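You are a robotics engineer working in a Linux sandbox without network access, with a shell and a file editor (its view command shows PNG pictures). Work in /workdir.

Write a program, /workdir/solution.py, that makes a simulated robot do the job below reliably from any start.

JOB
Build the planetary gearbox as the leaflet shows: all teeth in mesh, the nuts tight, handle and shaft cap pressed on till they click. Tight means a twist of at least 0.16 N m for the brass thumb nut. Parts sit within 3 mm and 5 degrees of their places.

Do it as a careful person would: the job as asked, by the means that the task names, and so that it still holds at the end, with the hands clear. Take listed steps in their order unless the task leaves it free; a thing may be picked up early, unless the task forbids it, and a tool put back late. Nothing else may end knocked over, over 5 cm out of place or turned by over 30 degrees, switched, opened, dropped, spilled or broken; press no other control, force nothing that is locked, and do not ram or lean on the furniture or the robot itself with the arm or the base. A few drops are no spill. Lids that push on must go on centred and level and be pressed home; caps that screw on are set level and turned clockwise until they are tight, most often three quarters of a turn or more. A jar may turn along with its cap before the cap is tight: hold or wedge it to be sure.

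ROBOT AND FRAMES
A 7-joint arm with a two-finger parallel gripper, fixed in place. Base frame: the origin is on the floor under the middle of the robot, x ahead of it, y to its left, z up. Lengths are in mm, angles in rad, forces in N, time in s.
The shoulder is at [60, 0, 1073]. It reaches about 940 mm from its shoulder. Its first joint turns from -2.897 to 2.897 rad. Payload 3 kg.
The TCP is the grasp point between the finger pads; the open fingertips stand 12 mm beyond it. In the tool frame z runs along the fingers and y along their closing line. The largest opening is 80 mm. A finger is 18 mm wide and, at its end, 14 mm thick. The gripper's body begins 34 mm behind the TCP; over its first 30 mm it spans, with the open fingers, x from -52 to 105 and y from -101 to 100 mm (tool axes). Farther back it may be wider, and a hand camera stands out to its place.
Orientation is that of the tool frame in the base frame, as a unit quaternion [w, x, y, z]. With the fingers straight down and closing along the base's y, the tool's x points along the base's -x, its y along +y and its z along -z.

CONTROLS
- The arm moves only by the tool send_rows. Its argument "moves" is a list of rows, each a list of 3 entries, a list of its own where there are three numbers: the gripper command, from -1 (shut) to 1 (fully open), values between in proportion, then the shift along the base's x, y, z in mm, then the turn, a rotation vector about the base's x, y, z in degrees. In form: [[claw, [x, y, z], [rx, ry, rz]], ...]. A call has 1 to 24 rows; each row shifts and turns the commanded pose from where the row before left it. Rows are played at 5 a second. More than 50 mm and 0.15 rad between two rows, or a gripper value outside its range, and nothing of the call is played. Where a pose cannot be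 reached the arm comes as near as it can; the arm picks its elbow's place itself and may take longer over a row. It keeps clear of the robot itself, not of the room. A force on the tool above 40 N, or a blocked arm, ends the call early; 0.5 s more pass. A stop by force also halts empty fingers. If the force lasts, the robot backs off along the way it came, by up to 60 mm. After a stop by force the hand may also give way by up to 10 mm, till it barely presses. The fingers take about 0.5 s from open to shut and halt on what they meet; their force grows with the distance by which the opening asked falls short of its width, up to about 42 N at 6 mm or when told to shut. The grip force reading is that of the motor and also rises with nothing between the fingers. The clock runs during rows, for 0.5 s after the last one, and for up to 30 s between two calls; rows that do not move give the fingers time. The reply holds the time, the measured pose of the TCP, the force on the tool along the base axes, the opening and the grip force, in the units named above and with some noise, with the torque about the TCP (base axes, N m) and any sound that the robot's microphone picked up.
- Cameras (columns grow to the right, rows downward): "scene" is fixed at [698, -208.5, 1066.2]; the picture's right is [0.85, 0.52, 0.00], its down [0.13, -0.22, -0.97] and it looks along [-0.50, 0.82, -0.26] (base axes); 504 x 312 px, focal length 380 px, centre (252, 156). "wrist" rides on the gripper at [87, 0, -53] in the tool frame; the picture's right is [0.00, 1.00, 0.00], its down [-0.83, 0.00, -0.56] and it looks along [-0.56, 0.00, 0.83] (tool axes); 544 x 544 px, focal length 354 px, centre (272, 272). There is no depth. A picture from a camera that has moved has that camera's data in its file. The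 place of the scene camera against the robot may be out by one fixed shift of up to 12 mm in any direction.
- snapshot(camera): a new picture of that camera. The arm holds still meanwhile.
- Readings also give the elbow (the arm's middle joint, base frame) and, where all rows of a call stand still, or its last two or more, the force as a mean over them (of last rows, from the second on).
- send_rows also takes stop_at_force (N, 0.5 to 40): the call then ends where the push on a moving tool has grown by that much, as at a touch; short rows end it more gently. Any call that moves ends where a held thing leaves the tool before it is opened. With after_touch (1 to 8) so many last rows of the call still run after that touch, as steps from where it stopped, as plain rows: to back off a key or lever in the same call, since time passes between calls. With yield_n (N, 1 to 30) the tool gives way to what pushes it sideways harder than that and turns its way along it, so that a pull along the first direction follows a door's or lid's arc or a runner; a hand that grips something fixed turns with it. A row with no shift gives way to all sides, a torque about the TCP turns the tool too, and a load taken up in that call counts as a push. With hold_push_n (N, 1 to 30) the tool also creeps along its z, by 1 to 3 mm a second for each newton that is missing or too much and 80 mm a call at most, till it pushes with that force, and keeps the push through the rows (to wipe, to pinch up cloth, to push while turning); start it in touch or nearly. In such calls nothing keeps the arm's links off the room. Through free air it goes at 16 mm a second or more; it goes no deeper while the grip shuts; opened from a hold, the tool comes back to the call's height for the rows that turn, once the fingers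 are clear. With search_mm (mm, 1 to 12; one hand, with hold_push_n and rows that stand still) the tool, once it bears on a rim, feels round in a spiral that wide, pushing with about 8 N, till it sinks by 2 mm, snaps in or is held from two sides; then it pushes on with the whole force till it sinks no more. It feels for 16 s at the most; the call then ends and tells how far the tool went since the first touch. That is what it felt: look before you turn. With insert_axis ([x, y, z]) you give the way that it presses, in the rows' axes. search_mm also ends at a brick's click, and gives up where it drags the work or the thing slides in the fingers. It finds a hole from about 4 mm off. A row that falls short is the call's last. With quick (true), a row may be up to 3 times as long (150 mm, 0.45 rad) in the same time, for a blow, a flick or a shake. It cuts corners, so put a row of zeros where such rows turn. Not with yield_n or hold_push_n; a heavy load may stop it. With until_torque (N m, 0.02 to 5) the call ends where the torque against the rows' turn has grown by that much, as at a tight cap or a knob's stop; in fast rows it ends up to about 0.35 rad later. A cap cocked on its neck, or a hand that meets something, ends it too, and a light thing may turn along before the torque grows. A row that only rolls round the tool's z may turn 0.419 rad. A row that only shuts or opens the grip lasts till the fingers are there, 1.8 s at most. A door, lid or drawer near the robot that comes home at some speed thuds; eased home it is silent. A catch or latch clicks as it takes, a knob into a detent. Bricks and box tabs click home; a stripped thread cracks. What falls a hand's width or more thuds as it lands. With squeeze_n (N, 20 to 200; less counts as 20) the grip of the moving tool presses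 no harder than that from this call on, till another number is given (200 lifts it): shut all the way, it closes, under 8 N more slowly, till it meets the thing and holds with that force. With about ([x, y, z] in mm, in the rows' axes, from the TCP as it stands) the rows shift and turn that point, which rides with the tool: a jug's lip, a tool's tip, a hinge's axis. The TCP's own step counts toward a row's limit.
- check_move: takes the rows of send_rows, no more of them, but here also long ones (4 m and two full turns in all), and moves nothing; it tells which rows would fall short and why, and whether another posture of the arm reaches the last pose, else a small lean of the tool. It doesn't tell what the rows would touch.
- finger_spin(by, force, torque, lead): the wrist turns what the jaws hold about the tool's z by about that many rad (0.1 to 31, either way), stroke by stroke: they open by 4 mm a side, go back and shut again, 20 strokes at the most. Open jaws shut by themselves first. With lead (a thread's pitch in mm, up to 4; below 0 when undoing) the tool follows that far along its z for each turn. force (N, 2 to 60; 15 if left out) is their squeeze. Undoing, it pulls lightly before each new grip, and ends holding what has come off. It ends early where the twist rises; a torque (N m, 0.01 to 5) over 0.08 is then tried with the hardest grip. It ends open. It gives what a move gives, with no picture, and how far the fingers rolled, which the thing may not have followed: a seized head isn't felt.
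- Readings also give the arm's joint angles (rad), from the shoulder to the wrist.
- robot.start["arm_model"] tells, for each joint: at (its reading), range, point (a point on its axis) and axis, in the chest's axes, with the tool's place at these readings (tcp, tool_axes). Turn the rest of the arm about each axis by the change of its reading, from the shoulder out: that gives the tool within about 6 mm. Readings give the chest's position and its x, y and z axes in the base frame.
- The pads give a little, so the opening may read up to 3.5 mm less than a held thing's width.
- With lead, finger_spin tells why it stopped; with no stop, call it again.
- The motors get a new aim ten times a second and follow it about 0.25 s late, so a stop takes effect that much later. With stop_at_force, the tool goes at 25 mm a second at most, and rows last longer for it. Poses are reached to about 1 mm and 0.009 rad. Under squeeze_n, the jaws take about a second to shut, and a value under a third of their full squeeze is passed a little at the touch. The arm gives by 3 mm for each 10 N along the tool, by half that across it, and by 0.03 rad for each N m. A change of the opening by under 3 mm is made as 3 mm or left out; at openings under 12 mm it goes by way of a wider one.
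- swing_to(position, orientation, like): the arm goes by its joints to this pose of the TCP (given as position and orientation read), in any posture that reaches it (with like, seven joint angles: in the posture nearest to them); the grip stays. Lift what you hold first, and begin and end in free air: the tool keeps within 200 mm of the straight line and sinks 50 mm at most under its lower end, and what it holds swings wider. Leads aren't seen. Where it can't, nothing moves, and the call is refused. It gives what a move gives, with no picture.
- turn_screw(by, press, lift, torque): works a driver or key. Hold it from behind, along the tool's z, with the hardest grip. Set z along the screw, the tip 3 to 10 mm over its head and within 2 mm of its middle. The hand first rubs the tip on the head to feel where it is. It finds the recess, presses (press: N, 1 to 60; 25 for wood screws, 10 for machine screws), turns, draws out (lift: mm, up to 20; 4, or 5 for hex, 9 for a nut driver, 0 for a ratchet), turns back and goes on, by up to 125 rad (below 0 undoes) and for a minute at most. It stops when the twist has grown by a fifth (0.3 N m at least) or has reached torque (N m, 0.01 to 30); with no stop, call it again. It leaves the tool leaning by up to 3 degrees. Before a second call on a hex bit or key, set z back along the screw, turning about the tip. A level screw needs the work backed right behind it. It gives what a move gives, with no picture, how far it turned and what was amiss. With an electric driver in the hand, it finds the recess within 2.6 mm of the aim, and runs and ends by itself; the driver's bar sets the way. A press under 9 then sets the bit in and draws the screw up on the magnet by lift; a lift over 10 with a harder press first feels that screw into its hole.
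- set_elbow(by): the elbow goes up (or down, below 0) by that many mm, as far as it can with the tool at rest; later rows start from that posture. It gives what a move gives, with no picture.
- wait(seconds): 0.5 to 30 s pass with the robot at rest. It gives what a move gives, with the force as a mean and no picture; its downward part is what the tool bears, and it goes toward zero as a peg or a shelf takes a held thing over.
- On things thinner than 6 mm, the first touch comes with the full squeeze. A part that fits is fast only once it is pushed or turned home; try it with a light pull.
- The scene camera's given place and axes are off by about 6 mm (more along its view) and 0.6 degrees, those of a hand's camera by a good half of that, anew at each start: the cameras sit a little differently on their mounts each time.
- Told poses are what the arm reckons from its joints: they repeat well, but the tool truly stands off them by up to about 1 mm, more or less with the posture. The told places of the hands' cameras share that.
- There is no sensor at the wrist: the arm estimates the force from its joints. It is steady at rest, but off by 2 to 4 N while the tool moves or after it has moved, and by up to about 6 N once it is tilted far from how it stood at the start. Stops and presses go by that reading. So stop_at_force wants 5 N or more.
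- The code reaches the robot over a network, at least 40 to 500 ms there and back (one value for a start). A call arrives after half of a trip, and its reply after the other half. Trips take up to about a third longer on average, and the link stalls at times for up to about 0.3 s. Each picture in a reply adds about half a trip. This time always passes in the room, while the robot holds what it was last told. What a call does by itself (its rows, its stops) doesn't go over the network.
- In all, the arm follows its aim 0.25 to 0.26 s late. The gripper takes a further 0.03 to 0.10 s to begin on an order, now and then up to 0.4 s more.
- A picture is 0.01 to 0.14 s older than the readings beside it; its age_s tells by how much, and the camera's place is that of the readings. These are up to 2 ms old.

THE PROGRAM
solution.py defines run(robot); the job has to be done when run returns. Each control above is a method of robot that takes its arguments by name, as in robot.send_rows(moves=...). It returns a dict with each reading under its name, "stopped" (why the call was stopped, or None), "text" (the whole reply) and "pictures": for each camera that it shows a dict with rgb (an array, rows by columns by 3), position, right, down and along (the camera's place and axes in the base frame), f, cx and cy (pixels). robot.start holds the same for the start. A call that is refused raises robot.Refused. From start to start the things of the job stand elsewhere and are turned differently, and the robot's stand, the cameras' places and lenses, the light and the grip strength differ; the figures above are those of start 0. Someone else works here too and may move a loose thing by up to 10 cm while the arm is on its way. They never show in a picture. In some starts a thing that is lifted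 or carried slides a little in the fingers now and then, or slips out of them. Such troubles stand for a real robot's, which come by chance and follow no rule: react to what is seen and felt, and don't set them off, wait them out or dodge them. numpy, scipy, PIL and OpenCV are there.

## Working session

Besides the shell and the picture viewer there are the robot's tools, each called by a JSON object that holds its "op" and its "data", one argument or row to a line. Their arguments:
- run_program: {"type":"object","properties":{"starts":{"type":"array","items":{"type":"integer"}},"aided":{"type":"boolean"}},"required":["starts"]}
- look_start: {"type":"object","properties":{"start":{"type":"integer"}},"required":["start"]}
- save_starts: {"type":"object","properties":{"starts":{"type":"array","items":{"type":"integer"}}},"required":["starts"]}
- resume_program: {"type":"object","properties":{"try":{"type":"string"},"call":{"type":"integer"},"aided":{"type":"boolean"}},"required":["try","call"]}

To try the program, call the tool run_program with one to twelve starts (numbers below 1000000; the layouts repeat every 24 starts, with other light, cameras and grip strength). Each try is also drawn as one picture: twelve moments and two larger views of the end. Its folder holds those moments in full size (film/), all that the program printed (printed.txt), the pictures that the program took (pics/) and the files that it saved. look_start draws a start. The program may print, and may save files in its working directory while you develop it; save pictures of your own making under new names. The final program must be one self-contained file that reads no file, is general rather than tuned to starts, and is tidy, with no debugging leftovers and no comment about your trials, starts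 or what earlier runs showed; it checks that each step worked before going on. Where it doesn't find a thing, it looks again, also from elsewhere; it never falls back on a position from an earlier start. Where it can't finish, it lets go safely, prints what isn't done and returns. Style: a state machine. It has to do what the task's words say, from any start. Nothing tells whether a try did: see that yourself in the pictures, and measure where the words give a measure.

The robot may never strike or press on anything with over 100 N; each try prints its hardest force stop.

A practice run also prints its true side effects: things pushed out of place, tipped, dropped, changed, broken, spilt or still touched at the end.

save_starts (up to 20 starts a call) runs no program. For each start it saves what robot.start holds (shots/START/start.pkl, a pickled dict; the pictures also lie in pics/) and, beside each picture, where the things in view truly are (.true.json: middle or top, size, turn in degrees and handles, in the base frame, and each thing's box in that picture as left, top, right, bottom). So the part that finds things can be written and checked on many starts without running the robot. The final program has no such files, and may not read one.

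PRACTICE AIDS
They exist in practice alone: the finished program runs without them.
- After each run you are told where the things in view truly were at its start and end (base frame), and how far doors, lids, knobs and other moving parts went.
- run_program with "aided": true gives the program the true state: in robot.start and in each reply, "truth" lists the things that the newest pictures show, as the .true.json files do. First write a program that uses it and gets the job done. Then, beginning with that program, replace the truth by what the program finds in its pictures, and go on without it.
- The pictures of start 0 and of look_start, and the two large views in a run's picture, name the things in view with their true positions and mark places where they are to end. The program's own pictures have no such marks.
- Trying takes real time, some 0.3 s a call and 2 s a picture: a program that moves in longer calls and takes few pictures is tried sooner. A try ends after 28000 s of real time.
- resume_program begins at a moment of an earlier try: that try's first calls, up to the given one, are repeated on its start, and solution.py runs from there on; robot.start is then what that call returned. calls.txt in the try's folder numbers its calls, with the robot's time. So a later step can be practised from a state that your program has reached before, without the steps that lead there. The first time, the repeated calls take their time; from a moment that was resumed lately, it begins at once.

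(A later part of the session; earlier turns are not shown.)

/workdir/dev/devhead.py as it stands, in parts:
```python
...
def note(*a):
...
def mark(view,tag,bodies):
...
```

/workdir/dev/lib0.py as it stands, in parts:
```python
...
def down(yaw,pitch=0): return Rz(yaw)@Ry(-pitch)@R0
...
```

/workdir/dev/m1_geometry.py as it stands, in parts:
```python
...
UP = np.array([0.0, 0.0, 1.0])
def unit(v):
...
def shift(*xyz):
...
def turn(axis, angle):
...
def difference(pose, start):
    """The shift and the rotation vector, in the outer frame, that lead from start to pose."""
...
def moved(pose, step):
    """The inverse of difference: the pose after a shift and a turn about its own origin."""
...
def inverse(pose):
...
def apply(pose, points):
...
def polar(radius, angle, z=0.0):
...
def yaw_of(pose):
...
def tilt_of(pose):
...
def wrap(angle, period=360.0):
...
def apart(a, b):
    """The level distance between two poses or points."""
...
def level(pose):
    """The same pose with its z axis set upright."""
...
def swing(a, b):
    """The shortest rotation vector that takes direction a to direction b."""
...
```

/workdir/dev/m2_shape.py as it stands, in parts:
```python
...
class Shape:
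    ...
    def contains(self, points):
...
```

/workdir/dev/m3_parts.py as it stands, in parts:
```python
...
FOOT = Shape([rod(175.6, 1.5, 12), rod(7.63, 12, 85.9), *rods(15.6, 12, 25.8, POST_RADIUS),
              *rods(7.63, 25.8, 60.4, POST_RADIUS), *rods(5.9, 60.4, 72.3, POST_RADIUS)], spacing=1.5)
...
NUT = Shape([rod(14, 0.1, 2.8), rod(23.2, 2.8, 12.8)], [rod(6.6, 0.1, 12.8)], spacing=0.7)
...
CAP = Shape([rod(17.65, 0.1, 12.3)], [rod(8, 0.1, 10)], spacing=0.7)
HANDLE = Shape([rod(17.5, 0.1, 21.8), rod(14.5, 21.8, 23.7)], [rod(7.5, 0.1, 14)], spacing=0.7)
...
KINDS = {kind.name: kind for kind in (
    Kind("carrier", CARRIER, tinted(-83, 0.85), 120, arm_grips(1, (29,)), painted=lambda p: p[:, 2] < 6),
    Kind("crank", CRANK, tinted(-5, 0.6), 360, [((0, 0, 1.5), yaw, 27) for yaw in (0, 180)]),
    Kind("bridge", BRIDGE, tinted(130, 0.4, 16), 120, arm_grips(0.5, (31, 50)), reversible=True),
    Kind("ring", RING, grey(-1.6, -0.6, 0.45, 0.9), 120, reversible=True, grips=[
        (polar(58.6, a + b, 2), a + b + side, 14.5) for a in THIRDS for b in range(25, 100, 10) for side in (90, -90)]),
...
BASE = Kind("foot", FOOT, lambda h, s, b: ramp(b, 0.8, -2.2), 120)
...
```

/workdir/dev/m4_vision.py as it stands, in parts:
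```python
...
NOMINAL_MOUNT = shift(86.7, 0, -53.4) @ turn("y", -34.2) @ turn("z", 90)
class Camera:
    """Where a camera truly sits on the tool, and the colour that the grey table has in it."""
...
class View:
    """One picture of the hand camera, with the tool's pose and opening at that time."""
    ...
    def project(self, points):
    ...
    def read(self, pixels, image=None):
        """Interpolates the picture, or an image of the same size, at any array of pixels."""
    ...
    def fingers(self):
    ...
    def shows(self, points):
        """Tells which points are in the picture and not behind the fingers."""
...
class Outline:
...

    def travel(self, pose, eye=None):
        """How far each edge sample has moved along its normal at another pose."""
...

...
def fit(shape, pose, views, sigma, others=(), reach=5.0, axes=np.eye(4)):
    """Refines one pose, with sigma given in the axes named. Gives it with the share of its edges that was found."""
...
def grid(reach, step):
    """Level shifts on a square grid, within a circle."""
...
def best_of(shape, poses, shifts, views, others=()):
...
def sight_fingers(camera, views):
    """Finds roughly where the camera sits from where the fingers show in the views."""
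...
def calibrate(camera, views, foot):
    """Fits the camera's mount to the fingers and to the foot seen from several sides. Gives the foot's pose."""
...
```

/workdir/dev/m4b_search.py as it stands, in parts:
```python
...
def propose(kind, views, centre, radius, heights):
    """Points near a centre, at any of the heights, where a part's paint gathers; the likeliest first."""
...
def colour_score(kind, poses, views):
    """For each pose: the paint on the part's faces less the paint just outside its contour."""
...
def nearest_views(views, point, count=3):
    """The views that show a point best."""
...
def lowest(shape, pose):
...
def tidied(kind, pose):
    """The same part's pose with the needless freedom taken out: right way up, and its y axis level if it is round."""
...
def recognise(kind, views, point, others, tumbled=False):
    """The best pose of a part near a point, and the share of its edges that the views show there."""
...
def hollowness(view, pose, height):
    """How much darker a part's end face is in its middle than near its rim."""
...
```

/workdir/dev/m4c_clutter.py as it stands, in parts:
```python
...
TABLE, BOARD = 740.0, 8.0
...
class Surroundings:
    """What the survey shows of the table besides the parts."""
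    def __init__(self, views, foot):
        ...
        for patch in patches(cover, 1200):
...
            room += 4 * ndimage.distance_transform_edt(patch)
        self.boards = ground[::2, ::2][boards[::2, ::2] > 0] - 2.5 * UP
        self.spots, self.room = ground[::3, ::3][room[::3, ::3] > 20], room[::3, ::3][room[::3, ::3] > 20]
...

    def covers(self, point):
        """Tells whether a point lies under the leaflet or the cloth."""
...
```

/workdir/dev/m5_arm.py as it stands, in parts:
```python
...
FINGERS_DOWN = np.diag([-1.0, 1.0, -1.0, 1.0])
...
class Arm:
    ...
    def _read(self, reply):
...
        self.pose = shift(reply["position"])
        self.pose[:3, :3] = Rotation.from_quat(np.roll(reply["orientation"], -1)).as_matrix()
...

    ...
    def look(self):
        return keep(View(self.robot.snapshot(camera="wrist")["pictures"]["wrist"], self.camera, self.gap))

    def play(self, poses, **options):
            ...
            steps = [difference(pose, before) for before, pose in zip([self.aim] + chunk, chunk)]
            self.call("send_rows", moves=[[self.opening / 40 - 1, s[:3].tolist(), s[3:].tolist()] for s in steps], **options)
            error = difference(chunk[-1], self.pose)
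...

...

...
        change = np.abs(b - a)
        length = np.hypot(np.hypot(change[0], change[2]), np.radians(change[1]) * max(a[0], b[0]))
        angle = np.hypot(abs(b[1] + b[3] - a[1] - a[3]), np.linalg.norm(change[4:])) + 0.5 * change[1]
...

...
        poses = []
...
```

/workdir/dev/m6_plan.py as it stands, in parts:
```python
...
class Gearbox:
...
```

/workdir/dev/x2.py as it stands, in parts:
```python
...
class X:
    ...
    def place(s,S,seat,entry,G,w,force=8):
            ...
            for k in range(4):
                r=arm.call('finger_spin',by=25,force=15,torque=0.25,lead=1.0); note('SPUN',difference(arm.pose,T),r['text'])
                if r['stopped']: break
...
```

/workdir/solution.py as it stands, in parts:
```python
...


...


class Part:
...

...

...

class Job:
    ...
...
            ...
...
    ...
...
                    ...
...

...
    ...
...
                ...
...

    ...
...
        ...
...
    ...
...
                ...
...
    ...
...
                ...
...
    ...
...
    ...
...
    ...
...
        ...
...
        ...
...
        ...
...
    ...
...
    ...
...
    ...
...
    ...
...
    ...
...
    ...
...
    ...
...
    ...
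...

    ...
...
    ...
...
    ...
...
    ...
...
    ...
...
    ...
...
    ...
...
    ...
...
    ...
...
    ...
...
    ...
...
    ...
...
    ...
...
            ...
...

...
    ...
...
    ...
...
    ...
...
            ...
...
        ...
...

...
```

View /workdir/pics/a.png

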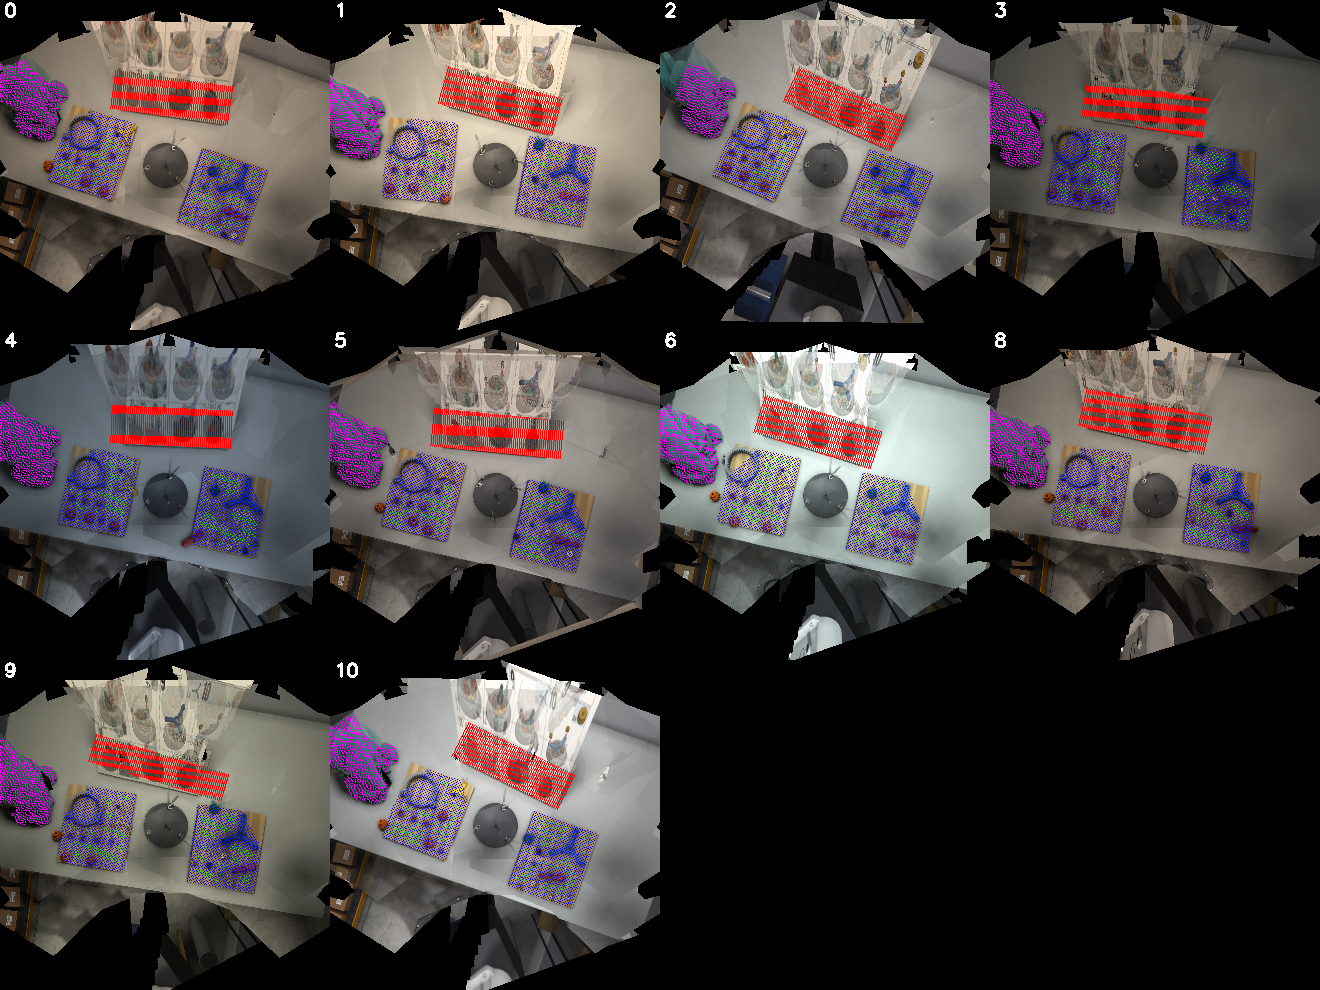

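```bash
cd /workdir
python - <<'EOF'
s=open('/workdir/dev/m4c_clutter.py').read()
s=s.replace("cv2.fillConvexPoly(boards, cv2.convexHull(np.argwhere(patch)[:, ::-1].astype(np.int32)), 1)","corners = cv2.boxPoints(cv2.minAreaRect(np.argwhere(patch)[:, ::-1].astype(np.int32)))\n            cv2.fillConvexPoly(boards, np.round(corners).astype(np.int32), 1)")
s=s.replace("ground[::2, ::2][boards[::2, ::2] > 0] - 1.5 * UP","ground[::2, ::2][boards[::2, ::2] > 0] - 2.5 * UP")
open('/workdir/dev/m4c_clutter.py','w').write(s)

s=open('/workdir/dev/m5_arm.py').read()
a=s.index("    def travel(")
s=s[:a]+'''    def route(self, start, goal):
        """Poses that lead round the shoulder from one pose to another, close enough to be rows."""
        a, b = self.posture(start), self.posture(goal)
        change = np.abs(b - a)
        length = np.hypot(np.hypot(change[0], change[2]), np.radians(change[1]) * max(a[0], b[0]))
        angle = np.hypot(abs(b[1] + b[3] - a[1] - a[3]), np.linalg.norm(change[4:])) + 0.5 * change[1]
        count = int(max(length / 32, angle / 7.5)) + 1
        return [self.pose_of(a + (b - a) * k / count) for k in range(count + 1)]

    def follow(self, corners):
        """Goes through the poses, with more put in where they lie too far apart."""
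        poses = []
        for a, b in zip([self.aim] + corners, corners):
            step = difference(b, a)
            count = int(np.ceil(max(np.linalg.norm(step[:3]) / 36, np.linalg.norm(step[3:]) / 8) - 0.001))
            poses += [moved(a, step * (k + 1) / count) for k in range(count)]
        return self.play(poses)
'''
s=s.replace('''        self.reply = reply
''','''        self.reply, self.sound = reply, str(reply.get("sound") or "")
''')
open('/workdir/dev/m5_arm.py','w').write(s)
EOF
cat > dev/m7_job.py <<'EOF'


# ----------------------------------------------------------------------------------------------
# The job, as a state machine: each state is a method that returns the next one.
# ----------------------------------------------------------------------------------------------

SURE, LIKELY = 0.5, 0.36
NUT_TWIST, PRESS_FORCE = 0.25, 29


class Dropped(Exception):
    """The part has left the fingers."""


class Stuck(Exception):
    """The job cannot go on."""


class Part:
    """A loose part, and the grasps that have failed on it."""

    def __init__(self, kind, pose):
        self.kind, self.pose = kind, pose
        self.failed, self.ends_known = [], kind.shape not in (CAP, HANDLE)

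    @property
    def middle(self):
        return apply(self.pose, self.kind.shape.middle)


class Job:
    def __init__(self, robot):
        self.robot, self.arm = robot, Arm(robot)
        self.box = self.room = None
        self.loose = []
        self.part = self.grasp = self.width = None  # the part in work, the tool's pose on it and its width there
        self.held = None  # the part's pose in the tool frame while it is in the fingers
        self.last_seen = None
        self.setbacks = self.misses = 0

    def run(self):
        state = self.find_foot
        while state:
            note("=====", state.__name__, self.box and self.box.done < len(self.box.steps) and self.box.step.kind.name, self.arm.reply["clock"])  # dev
            try:
                state = state()
            except Dropped:
                note("DROPPED")  # dev
                self.held, self.last_seen = None, self.arm.pose[:3, 3]
                state = self.search
            except (Stuck, self.robot.Refused) as reason:
                print("Stopped:", reason)
                state = self.withdraw if state != self.withdraw else self.report

    # --- States: finding things ---------------------------------------------------------------

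    def find_foot(self):
        """Finds the foot, from the scene picture or by looking round, and calibrates the hand camera on it."""
        arm = self.arm
        sight_fingers(arm.camera, [View(self.robot.start["pictures"]["wrist"], arm.camera, arm.gap)])
        scene = View(self.robot.start["pictures"]["scene"], Camera(), None)
        places = [foot[:3, 3] for foot in self.feet_in(scene, arm.shoulder, 900, 30)[:2]]
        for place in places + [arm.around(640, bearing, TABLE) for bearing in (45, 0, 90, -45, 135, -90)]:
            self.go(self.over(place, 220, 0, -10, 70))
            view = arm.look()
            for foot in self.feet_in(view, place, 330, 9)[:2]:
                foot, _ = best_of(FOOT, [foot @ turn("z", a) for a in range(-60, 60, 3)], grid(4, 1), [view])
                foot, share = fit(FOOT, foot, [view], [4, 4, 2, 0.5, 0.5, 3])
                if share > SURE:
                    self.box = Gearbox(level(foot))
                    return self.survey
        raise Stuck("the foot was not found")

    def survey(self):
        """Looks at the foot from four sides and over the table on both sides of it."""
        arm, centre = self.arm, self.box.foot[:3, 3]
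        close = []
        for roll, opening in ((150, 60), (70, 25), (-70, 45), (0, 80)):
            arm.opening = opening
            self.go(self.over(centre, 160, roll, 0, 10))
            close.append(arm.look())
        sight_fingers(arm.camera, close)
        self.box.foot = calibrate(arm.camera, close, self.box.foot)
        rim = apply(self.box.foot, [polar(r, a) for r in (98, 104) for a in range(0, 360, 6)])
        arm.camera.white = np.median(np.vstack([v.read(v.project(rim[v.shows(rim)])) for v in close]), 0)
        views = self.sweep(((-110, -15, (-130, -260, -380)), (20, -5, (-320, -170, 0, 170, 320, 440)), (-110, -15, (370, 250, 130))))
        self.box.foot = calibrate(arm.camera, close + [v for v in views if v.shows(centre)], self.box.foot)
        note("FOOT", self.box.foot[:3, 3], yaw_of(self.box.foot), "mount", difference(arm.camera.mount, NOMINAL_MOUNT), arm.camera.white)  # dev
        self.room = Surroundings(close + views, self.box.foot)
        for kind in KINDS.values():
            self.detect(kind, views, centre, 560, [self.room.table + BOARD + min(0.6 * kind.shape.top, 16)])
        return self.choose

    def search(self):
        """Looks for a part that was dropped or moved: first where it was last seen, then all over the table."""
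        self.setback("it cannot be found")
        arm, kind, centre = self.arm, self.box.step.kind, self.last_seen
        self.loose = [part for part in self.loose if part is not self.part]
        arm.opening = 80
        views = []
        for radius, stands in ((150, ((150, -50, 0, 30), (190, 40, -15, 40), (150, 0, -15, 110))),
                               (240, ((200, -80, 0, 0), (200, 80, 0, 0), (220, 0, -20, 160)))):
            for height, roll, lean, back in stands if centre is not None else ():
                self.go(self.over(centre, height, roll, lean, back))
                views.append(arm.look())
            if views:
                self.locate_gearbox(views)
                if self.detect(kind, views, centre, radius, self.room.table + np.arange(8, 90, 12), True):
                    return self.choose
        for rows in (((-110, -15, (-380, -260, -130, 130, 250, 370)), (20, -5, (440, 320, 170, 0, -170, -320))),
                     ((-190, -15, (-480, -330, -180, 0, 180, 330, 480)), (-40, -5, (580, 500, -450, -540)))):
            views += self.sweep(rows)
            self.locate_gearbox(views)
            if self.detect(kind, views, self.box.foot[:3, 3], 660, self.room.table + np.array([8, 20, 40]), True):
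                return self.choose
        raise Stuck(f"no {kind.name} was found")

    # --- States: taking a part ----------------------------------------------------------------

    def choose(self):
        """Picks the loose part for the next step, and a grasp that suits its seat too."""
        if self.box.done == len(self.box.steps):
            return self.inspect
        parts = [part for part in self.loose if part.kind is self.box.step.kind]
        if not parts:
            self.part = self.last_seen = None
            return self.search
        for part in parts:
            if self.is_seated(part.pose):
                self.loose.remove(part)
                return self.finish(part.pose)
        plans = [(plan, part) for part in parts for plan in [self.plan(part)] if plan]
        if not plans:
            raise Stuck(f"the hand cannot get at the {parts[0].kind.name}")
        (_, self.grasp, self.width), self.part = min(plans, key=lambda item: item[0][0])
        return self.approach if self.part.ends_known else self.tell_ends

    def tell_ends(self):
        """Finds out at which end of the cap or the handle the hole is."""
        arm, part = self.arm, self.part
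        shape, ends = part.kind.shape, {}
        arm.opening = 80
        for height, outward in ((shape.top, 1), (0, -1)):
            normal = outward * part.pose[:3, 2]
            stands = [self.aimed(part.middle, 135, yaw, lean) for yaw in range(0, 360, 15) for lean in (0, -15)]
            stands = [(unit(apply(tool, NOMINAL_MOUNT[:3, 3]) - part.middle) @ normal - abs(arm.posture(tool)[3]) / 2000, tool)
                      for tool in stands if self.reaches(tool) and overlap(tool, hand_boxes(80), self.obstacles(), 8) < -5]
            facing, tool = max(stands, key=lambda stand: stand[0], default=(0, None))
            if facing > 0.35:
                self.go(tool)
                view = arm.look()
                if not self.resight(view):
                    return self.search
                if part.pose[:3, 2] @ normal * outward < 0.9:
                    self.setback("it keeps moving")
                    return self.choose
                ends[outward] = hollowness(view, part.pose, height)
        note("ENDS", ends)  # dev
        if ends.get(1, 0.2) > ends.get(-1, 0.2):
            part.pose = tidied(part.kind, part.pose @ shift(2 * shape.middle) @ turn("x", 180))
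        part.ends_known = True
        return self.choose

    def approach(self):
        """Looks at the part from above, comes down round it, looks again and shuts the fingers."""
        arm, part = self.arm, self.part
        kind, before = part.kind, part.pose
        arm.opening = min(80, self.width + 34)
        self.go(shift(0, 0, 48) @ self.grasp)
        views = [arm.look()]
        if not self.resight(views[0]):
            return self.search
        change = difference(part.pose, before)
        if np.linalg.norm(change[:3]) > 7 or np.linalg.norm(swing(part.pose[:3, 2], before[:3, 2])) > 9:
            self.setback("it keeps moving")
            return self.choose
        arm.opening = min(80, self.width + 13)
        arm.trim(shift(0, 0, 32) @ self.grasp_now(before))
        if arm.trim(shift(0, 0, 5) @ self.grasp_now(before), 4, stop_at_force=8):
            views.append(arm.look())
            tilt = 0.4 if tilt_of(part.pose) < 2 else 3
            part.pose, share = fit(kind.shape, part.pose, views, [2, 2, 2, tilt, tilt, 3 if kind.period or tilt > 1 else 0.01],
                                   self.neighbours(part))
            note("DOWN", difference(part.pose, before), share); mark(views[1], "down", [(kind.shape, part.pose)])  # dev
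            if share < LIKELY - 0.06:
                self.last_seen = part.middle
                arm.rise(40)
                return self.search
            if arm.trim(self.grasp_now(before), 2.5, stop_at_force=8) or arm.pose[2, 3] - self.grasp_now(before)[2, 3] < 1.5:
                return self.take
        self.setback("the fingers meet something on their way to it")
        part.failed.append(self.grasp)
        arm.rise(40)
        return self.choose

    def take(self):
        """Shuts the fingers on the part and lifts it."""
        arm, part = self.arm, self.part
        held = inverse(arm.pose) @ part.pose
        pinched = apply(inverse(part.pose) @ self.grasp, np.zeros(3))
        arm.grip(0)
        if not -5 < arm.gap - self.width < 3:
            part.failed.append(self.grasp)
            self.last_seen = part.middle
            arm.grip(self.width + 13)
            arm.rise(40)
            return self.search
        self.held = held if part.kind.period > 60 and abs(apply(held, pinched)[1]) > 3 else shift(0, -apply(held, pinched)[1], 0) @ held
        self.loose.remove(part)
        self.misses = 0
        arm.rise(14, 4)
        self.check_grip()
        return self.carry

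    # --- States: putting it in its place ------------------------------------------------------

    def carry(self):
        """Takes the part to above its seat, high enough to clear the gearbox wherever that may stand."""
        arm, step = self.arm, self.box.step
        place = self.placing(self.held, self.width)
        if not place:
            return self.set_down
        tool = self.box.seat(step, place[1]) @ inverse(self.held)
        self.go(shift(0, 0, 94 - step.height) @ tool)
        return self.align

    def align(self):
        """Measures the seat and the held part in one picture, and brings the part just over the seat."""
        arm, box, step = self.arm, self.box, self.box.step
        view = arm.look()
        if not box.measure([view], [(step.kind.shape, view.tool @ self.held)]):
            self.setback("the gearbox cannot be made out")
            self.refind_gearbox()
            return self.carry
        if not self.resight_held(view):
            self.setback("it does not sit well in the fingers")
            return self.set_down
        mark(view, "align", box.bodies() + [(step.kind.shape, view.tool @ self.held)])  # dev
        place = self.placing(self.held, self.width, arm.pose)
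        if not place:
            return self.set_down
        _, twist, self.drop = place
        self.seated_tool = box.seat(step, twist) @ inverse(self.held)
        offset = difference(arm.pose, self.seated_tool)
        note("OFFSET", offset, "drop", self.drop)  # dev
        if np.linalg.norm(offset[:2]) > 8 or np.linalg.norm(offset[3:]) > 10:
            self.setback("its seat keeps moving")
            return self.carry
        if offset[2] > step.depth + 22:
            arm.trim(shift(0, 0, offset[2] - 3) @ self.seated_tool)
            clear = arm.trim(shift(0, 0, step.depth + 7) @ self.seated_tool, 5, stop_at_force=10)
            self.check_grip()
            return self.align if clear else self.back_off
        for height in (4.5, 3, 2):
            arm.trim(shift(0, 0, step.depth + height) @ self.seated_tool)
            self.check_grip()
            if apart(arm.pose, self.seated_tool) < 0.45:
                break
        return self.lower

    def lower(self):
        """Lets the part down onto its shaft, pin or posts, as far as the hand can follow it."""
        arm, step = self.arm, self.box.step
        shape, goal = step.kind.shape, self.seated_tool
        if self.misses >= 2:
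            self.descend(step.depth - 3, 1.5, 6)
            if self.left() > step.depth - 2.5:
                arm.call("send_rows", moves=[[-1, [0, 0, 0], [0, 0, 0]]] * 2, hold_push_n=8, search_mm=3, insert_axis=[0, 0, -1])
                self.check_grip()
                goal = self.seated_tool = shift(*difference(arm.pose, goal)[:2], 0) @ goal
        else:
            self.descend(max(step.depth - 6, self.drop), 1.5, 8)
        if self.left() > step.depth - 2.5:
            return self.back_off
        if shape is NUT:
            return self.screw
        if shape in (CAP, HANDLE):
            return self.press
        centre = shift((goal @ self.held)[:3, 3])
        for twist in (0, 0, 4, -4, 8, -8, 12, -12) if step.ratio and step is not self.box.carrier else (0, 0):
            if twist:
                arm.rise(1.5)
            self.seated_tool = centre @ turn("z", twist) @ inverse(centre) @ goal
            if twist:
                arm.trim(shift(0, 0, self.left()) @ self.seated_tool)
            self.descend(self.drop or -1, 3, 12)
            if self.left() < self.drop + 2.2:
                return self.release
        return self.back_off

    def back_off(self):
        """Lifts a part that did not go down, to look at it again."""
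        self.setback("it does not go onto its seat")
        self.misses += 1
        self.arm.rise(max(self.box.step.depth + 8 - self.left(), 5), 5)
        self.check_grip()
        return self.align if self.misses < 4 else self.set_down

    def screw(self):
        """Runs the nut down its stud until it is tight."""
        arm = self.arm
        self.held = None
        for _ in range(6):
            reply = arm.call("finger_spin", by=25, force=15, torque=NUT_TWIST, lead=1.0)
            if reply["stopped"] or self.left() < -3:
                break
        arm.opening = arm.gap
        self.fastened = "torque" in (reply["stopped"] or "") and self.left() < 2.5
        return self.retreat

    def press(self):
        """Pushes the cap or the handle home."""
        arm = self.arm
        arm.call("send_rows", moves=[[-1, [0, 0, 0], [0, 0, 0]]] * 15, hold_push_n=PRESS_FORCE)
        note("PRESSED", self.left(), arm.reply)  # dev
        self.fastened = "click" in arm.reply["text"]
        return self.release

    def release(self):
        self.held = None
        self.arm.grip(self.width + 6)
        return self.retreat

    def retreat(self):
        self.arm.rise(max(35, 92 - self.box.step.height - self.left()), 10)
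        self.arm.grip(80)
        return self.check

    def check(self):
        """Makes sure by sight that the part sits in its place."""
        arm, box, step = self.arm, self.box, self.box.step
        shape, views = step.kind.shape, [arm.look()]
        twist = yaw_of(inverse(box.seat(step)) @ self.seated_tool @ self.last_held)
        while True:
            box.measure(views, [(shape, box.seat(step, twist))])
            turns = [box.seat(step, twist + a) for a in (range(-12, 13, 3) if step.kind.period else [0])]
            pose, _ = best_of(shape, turns, np.outer(np.arange(-2, step.depth), UP), views, box.bodies())
            pose, share = fit(shape, pose, views, [0.4, 0.4, 1, 1.5, 1.5, 3 if step.kind.period else 0.01], box.bodies(), 3)
            note("CHECK", difference(pose, box.seat(step, twist)), share); mark(views[-1], "check", box.bodies() + [(shape, pose)])  # dev
            if share > LIKELY and self.is_seated(pose):
                return self.finish(pose)
            if len(views) == 2:
                self.last_seen = pose[:3, 3]
                return self.search
            self.go(self.over(pose[:3, 3], 140, 50 if arm.posture(arm.pose)[3] < 0 else -50, 0, 0))
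            views.append(arm.look())

    def finish(self, pose):
        self.box.add(pose)
        self.part, self.setbacks = None, 0
        return self.choose

    def set_down(self):
        """Puts the held part on a free spot of a board, as upright as the hand can get it, to take it anew."""
        arm, part = self.arm, self.part
        self.setback("it cannot be held in a way that fits")
        rest = self.resting(self.held, self.width, arm.pose[:3, 3])
        if not rest:
            raise Stuck(f"there is no place to put the {part.kind.name} down")
        self.put_down(rest[1])
        pose = rest[1] @ self.last_held
        self.last_seen = apply(pose, part.kind.shape.middle)
        if tilt_of(tidied(part.kind, pose)) > 30:
            return self.search
        part.pose = level(tidied(part.kind, pose))
        part.pose[2, 3], part.failed = self.room.table + BOARD, []
        self.loose.append(part)
        return self.choose

    # --- States: the end ----------------------------------------------------------------------

    def inspect(self):
        return self.withdraw

    def withdraw(self):
        """Puts down what is still in the fingers and takes the hand away."""
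        arm = self.arm
        try:
            if self.held is not None:
                arm.rise(max(0, self.room.table + 95 - lowest(self.part.kind.shape, arm.pose @ self.held)), 5)
                rest = self.resting(self.held, self.width, arm.pose[:3, 3])
                if rest:
                    self.put_down(rest[1])
        except Dropped:
            self.held = None
        arm.rise(max(0, TABLE + 170 - arm.pose[2, 3]), 10)
        return self.report

    def report(self):
        left = self.box.steps[self.box.done:] if self.box else Gearbox(None).steps
        print("Not fitted: " + ", ".join(step.kind.name for step in left) if left else "The gearbox is built.")

    # --- Seeing -------------------------------------------------------------------------------

    def feet_in(self, view, centre, radius, spread):
        """Rough poses of the foot that a view suggests, the likeliest first."""
        points = [p for p in propose(BASE, [view], centre, radius, [TABLE + 8]) if 300 < self.arm.range(p) < 880 and view.shows(p)]
        found = [best_of(FOOT, [shift(*p[:2], TABLE) @ turn("z", a) for a in range(0, 120, 10)], grid(spread, spread / 9), [view])
                 for p in points[:10]]
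        return [pose for pose, _ in sorted(found, key=lambda item: -item[1])]

    def locate_gearbox(self, views):
        """Follows the gearbox in those views that show it, also if it was pushed aside."""
        box = self.box
        views = nearest_views(views, box.foot[:3, 3], 2)
        if not views or box.measure(views):
            return
        for foot in self.feet_in(views[0], box.foot[:3, 3], 200, 9)[:2]:
            foot[2, 3] = self.room.table
            turns = [shift(foot[:3, 3] - box.foot[:3, 3]) @ box.foot @ turn("z", a) for a in range(-60, 60, 2)]
            foot, _ = best_of(FOOT, turns, grid(4, 1), views, [(s, shift(foot[:3, 3] - box.foot[:3, 3]) @ p) for s, p in box.bodies()[1:]])
            before, box.foot = box.foot, foot
            if box.measure(views):
                return
            box.foot = before

    def refind_gearbox(self):
        views = []
        for roll in (-40, 40):
            self.go(self.over(self.box.foot[:3, 3], 200, roll, -10, 40))
            views.append(self.arm.look())
        self.locate_gearbox(views)

    def detect(self, kind, views, centre, radius, heights, tumbled=False):
        """Adds to the loose parts those of a kind that the views show and that are not yet known."""
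        wanted = kind.count - sum(item.kind is kind for item in self.loose + self.box.seated)
        known = self.box.bodies() + [(part.kind.shape, part.pose) for part in self.loose]
        taken = cloud([body for body in known if body[0] is not FOOT])
        found, tried = [], 0
        for point in propose(kind, views, centre, radius, heights):
            near = nearest_views(views, point)
            if (len(near) < 2 or self.room.covers(point) or not tumbled and apart(point, self.box.foot) < 95
                    or kind.period <= 60 and np.linalg.norm(taken - point, axis=1).min(initial=99) < 6):
                continue
            others = [body for body in known if apart(body[1], point) < body[0].radius + 110]
            pose, share = recognise(kind, near, point, others, tumbled)
            tried += 1
            if share > LIKELY and self.can_rest(kind, pose, taken):
                found.append((share, Part(kind, pose)))
            note("  seen", kind.name, point, share, pose is not None and (pose[:3, 3], round(tilt_of(pose)), self.can_rest(kind, pose, taken)))  # dev
            if sum(share > 0.6 for share, _ in found) >= wanted or tried >= wanted + 6:
                break
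        new = []
        for _, part in sorted(found, key=lambda item: -item[0]):
            if len(new) < wanted and all(np.linalg.norm(part.middle - other.middle) > 12 for other in new):
                new.append(part)
        self.loose += new
        note("DETECT", kind.name, [(p.pose[:3, 3], round(tilt_of(p.pose))) for p in new])  # dev
        return new

    def can_rest(self, kind, pose, taken):
        """Tells whether a pose is one that something supports, and no other part's place."""
        height, middle = lowest(kind.shape, pose) - self.room.table, apply(pose, kind.shape.middle)
        on_gearbox = apart(middle, self.box.foot) < 90 + kind.shape.radius
        inside = kind.shape.contains(apply(inverse(pose), taken)).sum()
        return -4 < height < (95 if on_gearbox else 30) and inside < 25

    def neighbours(self, part):
        bodies = self.box.bodies() + [(other.kind.shape, other.pose) for other in self.loose if other is not part]
        return [body for body in bodies if apart(body[1], part.pose) < body[0].radius + 100]

    def resight(self, view):
        """Refines the pose of the part in work from near by. Tells whether it is still about there."""
        part, kind, others = self.part, self.part.kind, self.neighbours(self.part)
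        self.last_seen = part.middle
        flat = tilt_of(part.pose) < 2.5
        pose, _ = best_of(kind.shape, [level(part.pose) if flat else part.pose], grid(5, 0.7), [view], others)
        tilt = 0.3 if flat else 4
        pose, share = fit(kind.shape, pose, [view], [2, 2, 1.5, tilt, tilt, 4 if kind.period or not flat else 0.01], others, 4)
        note("RESIGHT", difference(pose, part.pose), share, colour_score(kind, pose[None], [view])); mark(view, "hover", [(kind.shape, pose)])  # dev
        if share < LIKELY + 0.06:
            other, better = recognise(kind, [view], part.middle, others)
            if better > share + 0.08:
                pose, share, part.ends_known = other, better, kind.shape not in (CAP, HANDLE)
        part.pose = pose
        return share > LIKELY

    def resight_held(self, view):
        """Measures how the part sits in the fingers, which it may have slid in."""
        kind, others = self.part.kind, self.box.bodies()
        spin = 2 if kind.period else 0.01
        expected = view.tool @ self.held
        pose, share = fit(kind.shape, expected, [view], [1, 0.5, 0.3, 1, 1, spin], others, 6, view.tool)
        change = difference(inverse(view.tool) @ pose, self.held)
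        note("HELD", change, share)  # dev
        if share < LIKELY + 0.06 or np.linalg.norm(change[:3]) > 1.5 or np.linalg.norm(change[3:]) > 2.5:
            reach = 40 if kind.period <= 60 else 20
            turns = [view.tool @ shift(0, 0, 5) @ turn("y", a) @ shift(0, 0, -5) @ self.held for a in np.linspace(-reach, reach, 17)]
            shifts = np.array([(x, 0, z) for x in np.arange(-8, 8.1, 0.7) for z in np.arange(-8, 10.1, 0.7)]) @ view.tool[:3, :3].T
            slid, _ = best_of(kind.shape, turns, shifts, [view], others)
            slid, better = fit(kind.shape, slid, [view], [3, 0.7, 3, 2, 6, spin], others, 4, view.tool)
            note("SLID", difference(inverse(view.tool) @ slid, self.held), better)  # dev
            if better > share + 0.02:
                pose, share = slid, better
        if share > 0.25:
            self.held = inverse(view.tool) @ pose
        return share > 0.25

    def is_seated(self, pose):
        step = self.box.step
        error = inverse(self.box.seat(step)) @ tidied(step.kind, pose)
        return np.linalg.norm(error[:2, 3]) < 2.2 and abs(error[2, 3]) < 2.2 and tilt_of(error) < 4.5

    # --- Planning -----------------------------------------------------------------------------

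    def obstacles(self, but=None):
        bodies = self.box.bodies() + [(part.kind.shape, part.pose) for part in self.loose if part is not but]
        return np.vstack([cloud(bodies), self.room.points])

    def reaches(self, tool, spare=3):
        length, roll = self.arm.slack(tool)
        return length > spare and roll > 14

    def strain(self, tool):
        """A cost for poses that lean, or are near the end of the arm's reach or of the wrist's roll."""
        length, roll = self.arm.slack(tool)
        return (0.25 * tilt_of(tool @ FINGERS_DOWN) + 0.7 * max(0, 18 - length) + 0.2 * max(0, 40 - roll)
                + 0.02 * abs(self.arm.posture(tool)[3]))

    def plan(self, part):
        """The cheapest grasp on a part, as cost, pose of the tool and width."""
        points, own = self.obstacles(part), apply(part.pose, part.kind.shape.cloud)
        points = points[np.abs(points[:, :2] - part.middle[:2]).max(1) < 300]
        options = [(self.strain(tool), tool, width) for tool, width in grasps(part.kind, part.pose)
                   if self.reaches(tool) and self.reaches(shift(0, 0, 60) @ tool)
                   and all(np.linalg.norm(difference(tool, failed) / [9, 9, 9, 25, 25, 25]) > 1 for failed in part.failed)]
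        best, weighed = None, 0
        for cost, tool, width in sorted(options, key=lambda option: option[0]):
            if best and (cost > best[0] or weighed > 40):
                break
            boxes = hand_boxes(width + 13)
            margin = next((m for m in (9, 5, 2) if overlap(tool, boxes, points, m) < 0), None)
            if margin and underside(tool, BODY_BOXES) > self.room.table + BOARD and overlap(tool, BODY_BOXES, own, 2) < 0:
                held = inverse(tool) @ part.pose
                onward = self.placing(held, width) or self.resting(held, width, part.middle, part)
                weighed += part.kind.period > 0 or tilt_of(part.pose) > 25 or 8
                if onward and (not best or cost + 9 - margin + onward[0] < best[0]):
                    best = cost + 9 - margin + onward[0], tool, width
        note("PLAN", part.kind.name, best and (round(best[0], 1), self.arm.posture(best[1])))  # dev
        return best

    def placing(self, held, width, near=None):
        """The cheapest way to seat a held part, as cost, twist and the height from which it has to slide down."""
        box, step = self.box, self.box.step
        points = np.vstack([cloud(box.bodies()), self.room.leaflet])
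        boxes, options = hand_boxes(width + 6), []
        for twist, cost in box.twists():
            if near is not None and not step.kind.period:
                twist += wrap(yaw_of(inverse(box.seat(step)) @ near @ held), 15)
            tool = box.seat(step, twist) @ inverse(held)
            if tool[2, 2] < (-0.997 if step.kind.shape is NUT else -0.84) and self.reaches(tool, 0) and self.reaches(shift(0, 0, 70) @ tool, 0):
                if step.kind.shape is NUT:
                    cost += 0.1 * abs(self.arm.posture(tool)[3] - 75)
                if near is not None:
                    cost += 12 * (np.linalg.norm(difference(tool, near)[3:]) > 8)
                options.append((cost + self.strain(tool), twist, tool))
        best = None
        for cost, twist, tool in sorted(options, key=lambda option: option[0]):
            if best and cost > best[0]:
                break
            drop = max(0.0, overlap(tool, boxes, points, 3))
            cost += drop + 0.2 * max(0.0, overlap(tool, boxes, points, 7) - drop)
            if drop < (step.depth - 9 if step.entry - step.height > 15 else 0.5) and (not best or cost < best[0]):
                best = cost, twist, drop
        return best

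    def resting(self, held, width, near, part=None):
        """The cheapest way to put a held part down on a board, as cost and pose of the tool."""
        arm, room, kind = self.arm, self.room, (part or self.part).kind
        points = np.vstack([self.obstacles(part), room.boards + 2.5 * UP])
        tall = points[points[:, 2] > room.table + BOARD + 1]
        costs = (np.linalg.norm(room.spots[:, :2] - near[:2], axis=1) + 2 * np.abs(np.linalg.norm(room.spots[:, :2] - arm.shoulder[:2], axis=1) - 560)
                 - 4 * np.minimum(room.room, kind.shape.radius + 25))
        spots = []
        for spot in room.spots[np.argsort(costs)]:
            if all(apart(spot, other) > 50 for other in spots) and np.linalg.norm(tall[:, :2] - spot[:2], axis=1).min() > kind.shape.radius + 22:
                spots.append(spot)
                if len(spots) == 3:
                    break
        options = []
        for spot, lean in itertools.product(spots, (0, 8, -8, 15, -15, 20, 24, -22, -30, -38, -45)):
            tilt = tilt_of(tidied(kind, hand(spot, 0, lean) @ held))
            for roll in range(-90, 181, 45):
                tool = hand(spot, arm.bearing(spot) + roll, lean)
                middle = apply(tool @ held, kind.shape.middle)
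                tool = shift(*(spot - middle)[:2], spot[2] - lowest(kind.shape, tool @ held)) @ tool
                options.append((tilt + 0.3 * self.strain(tool), tool))
        best = None
        for cost, tool in sorted(options, key=lambda option: option[0]):
            if best and cost > best[0]:
                break
            if self.reaches(tool) and self.reaches(shift(0, 0, 60) @ tool):
                drop = max(0.0, overlap(tool, hand_boxes(width + 13), points, 3), room.table + BOARD + 1 - underside(tool, hand_boxes(20)))
                if drop < 8 and (not best or cost + 2 * drop < best[0]):
                    best = cost + 2 * drop, shift(0, 0, drop) @ tool
        return best and (best[0] + 80, best[1])

    def grasp_now(self, before):
        """The planned grasp, carried along from the part's earlier pose to its present one."""
        return self.part.pose @ inverse(before) @ self.grasp

    def over(self, point, height, roll, lean, back):
        """A pose for looking at a point, at a height over the table and short of the point."""
        arm = self.arm
        bearing = arm.bearing(point)
        return hand(arm.around(np.clip(arm.range(point) - back, 380, 770), bearing, TABLE + height), bearing + roll, lean)

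    @staticmethod
    def aimed(point, distance, yaw, lean):
        """The pose of the tool whose camera looks straight at a point."""
        return hand(point, yaw, lean) @ shift(-apply(NOMINAL_MOUNT, [0, 0, distance]))

    # --- Moving -------------------------------------------------------------------------------

    def go(self, goal):
        """Travels to a pose, as low as the hand and what it holds stay well clear of everything."""
        arm = self.arm
        for _ in range(3):
            route = arm.route(arm.aim, goal)
            rises = np.array([self.headroom(tool) for tool in route])
            heights = ndimage.maximum_filter1d(np.array([tool[2, 3] for tool in route]) + rises, 3)
            corners = [shift(0, 0, max(0, height - tool[2, 3])) @ tool for tool, height in zip(route, heights)]
            if apart(arm.aim, goal) < 3 and len(route) == 2:
                corners = []
            arrived = arm.follow(corners + [goal])
            self.check_grip()
            if arrived:
                return
            arm.rise(30, 10)
        raise Stuck("the arm does not get where it should")

    def headroom(self, tool):
        """How far a pose on the way has to be raised."""
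        if not self.room:
            return 0.0
        boxes = hand_boxes(max(self.arm.gap, self.arm.opening))
        if self.held is not None:
            boxes = np.vstack([boxes, box_round(self.part.kind.shape, self.held)])
        floor = self.room.table + BOARD + 8 + max([24] + [part.kind.shape.top for part in self.loose])
        if apart(tool, self.box.foot) < 105 + (self.part.kind.shape.radius * 2 if self.held is not None else 45):
            floor = self.room.table + 94
        return max(0.0, floor - underside(tool, boxes), overlap(tool, boxes, self.obstacles(), 12) + 6)

    def sweep(self, rows):
        """Takes pictures along arcs round the shoulder, each given by range, lean and lengths from the foot."""
        arm, centre, views = self.arm, self.box.foot[:3, 3], []
        for beyond, lean, lengths in rows:
            distance = np.clip(arm.range(centre) + beyond, 380, 770)
            for length in lengths:
                bearing = arm.bearing(centre) + np.degrees(length / distance)
                self.go(hand(arm.around(distance, bearing, TABLE + 220), bearing, lean))
                views.append(arm.look())
        return views

    def left(self):
        """How far the tool still is above the pose in which the part is seated."""
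        return self.arm.pose[2, 3] - self.seated_tool[2, 3]

    def descend(self, height, stride, force):
        if self.left() > height + 0.3:
            self.arm.trim(shift(0, 0, height) @ self.seated_tool, stride, stop_at_force=force)
            self.check_grip()

    def put_down(self, tool):
        arm = self.arm
        self.go(shift(0, 0, 12) @ tool)
        arm.trim(shift(0, 0, -1) @ tool, 2, stop_at_force=6)
        self.held = None
        arm.grip(self.width + 13)
        arm.rise(45, 10)

    def check_grip(self):
        if self.held is not None:
            self.last_held = self.held
            if self.arm.gap < min(self.width - 7, 10) or "left the tool" in (self.arm.reply["stopped"] or ""):
                raise Dropped

    def setback(self, reason):
        self.setbacks += 1
        note("SETBACK", reason)  # dev
        if self.setbacks > 14:
            raise Stuck(f"{self.box.step.kind.name}: {reason}")


def run(robot):
    Job(robot).run()
EOF
cat > dev/x3.py <<'EOF'
def run(robot):
    job=Job(robot); job.choose=job.report; job.report=lambda:None; job.choose=job.report
    job.run()
    print(len(job.loose),'parts')
EOF
python dev/build.py dev/x3.py
```

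```text
1853 lines
```

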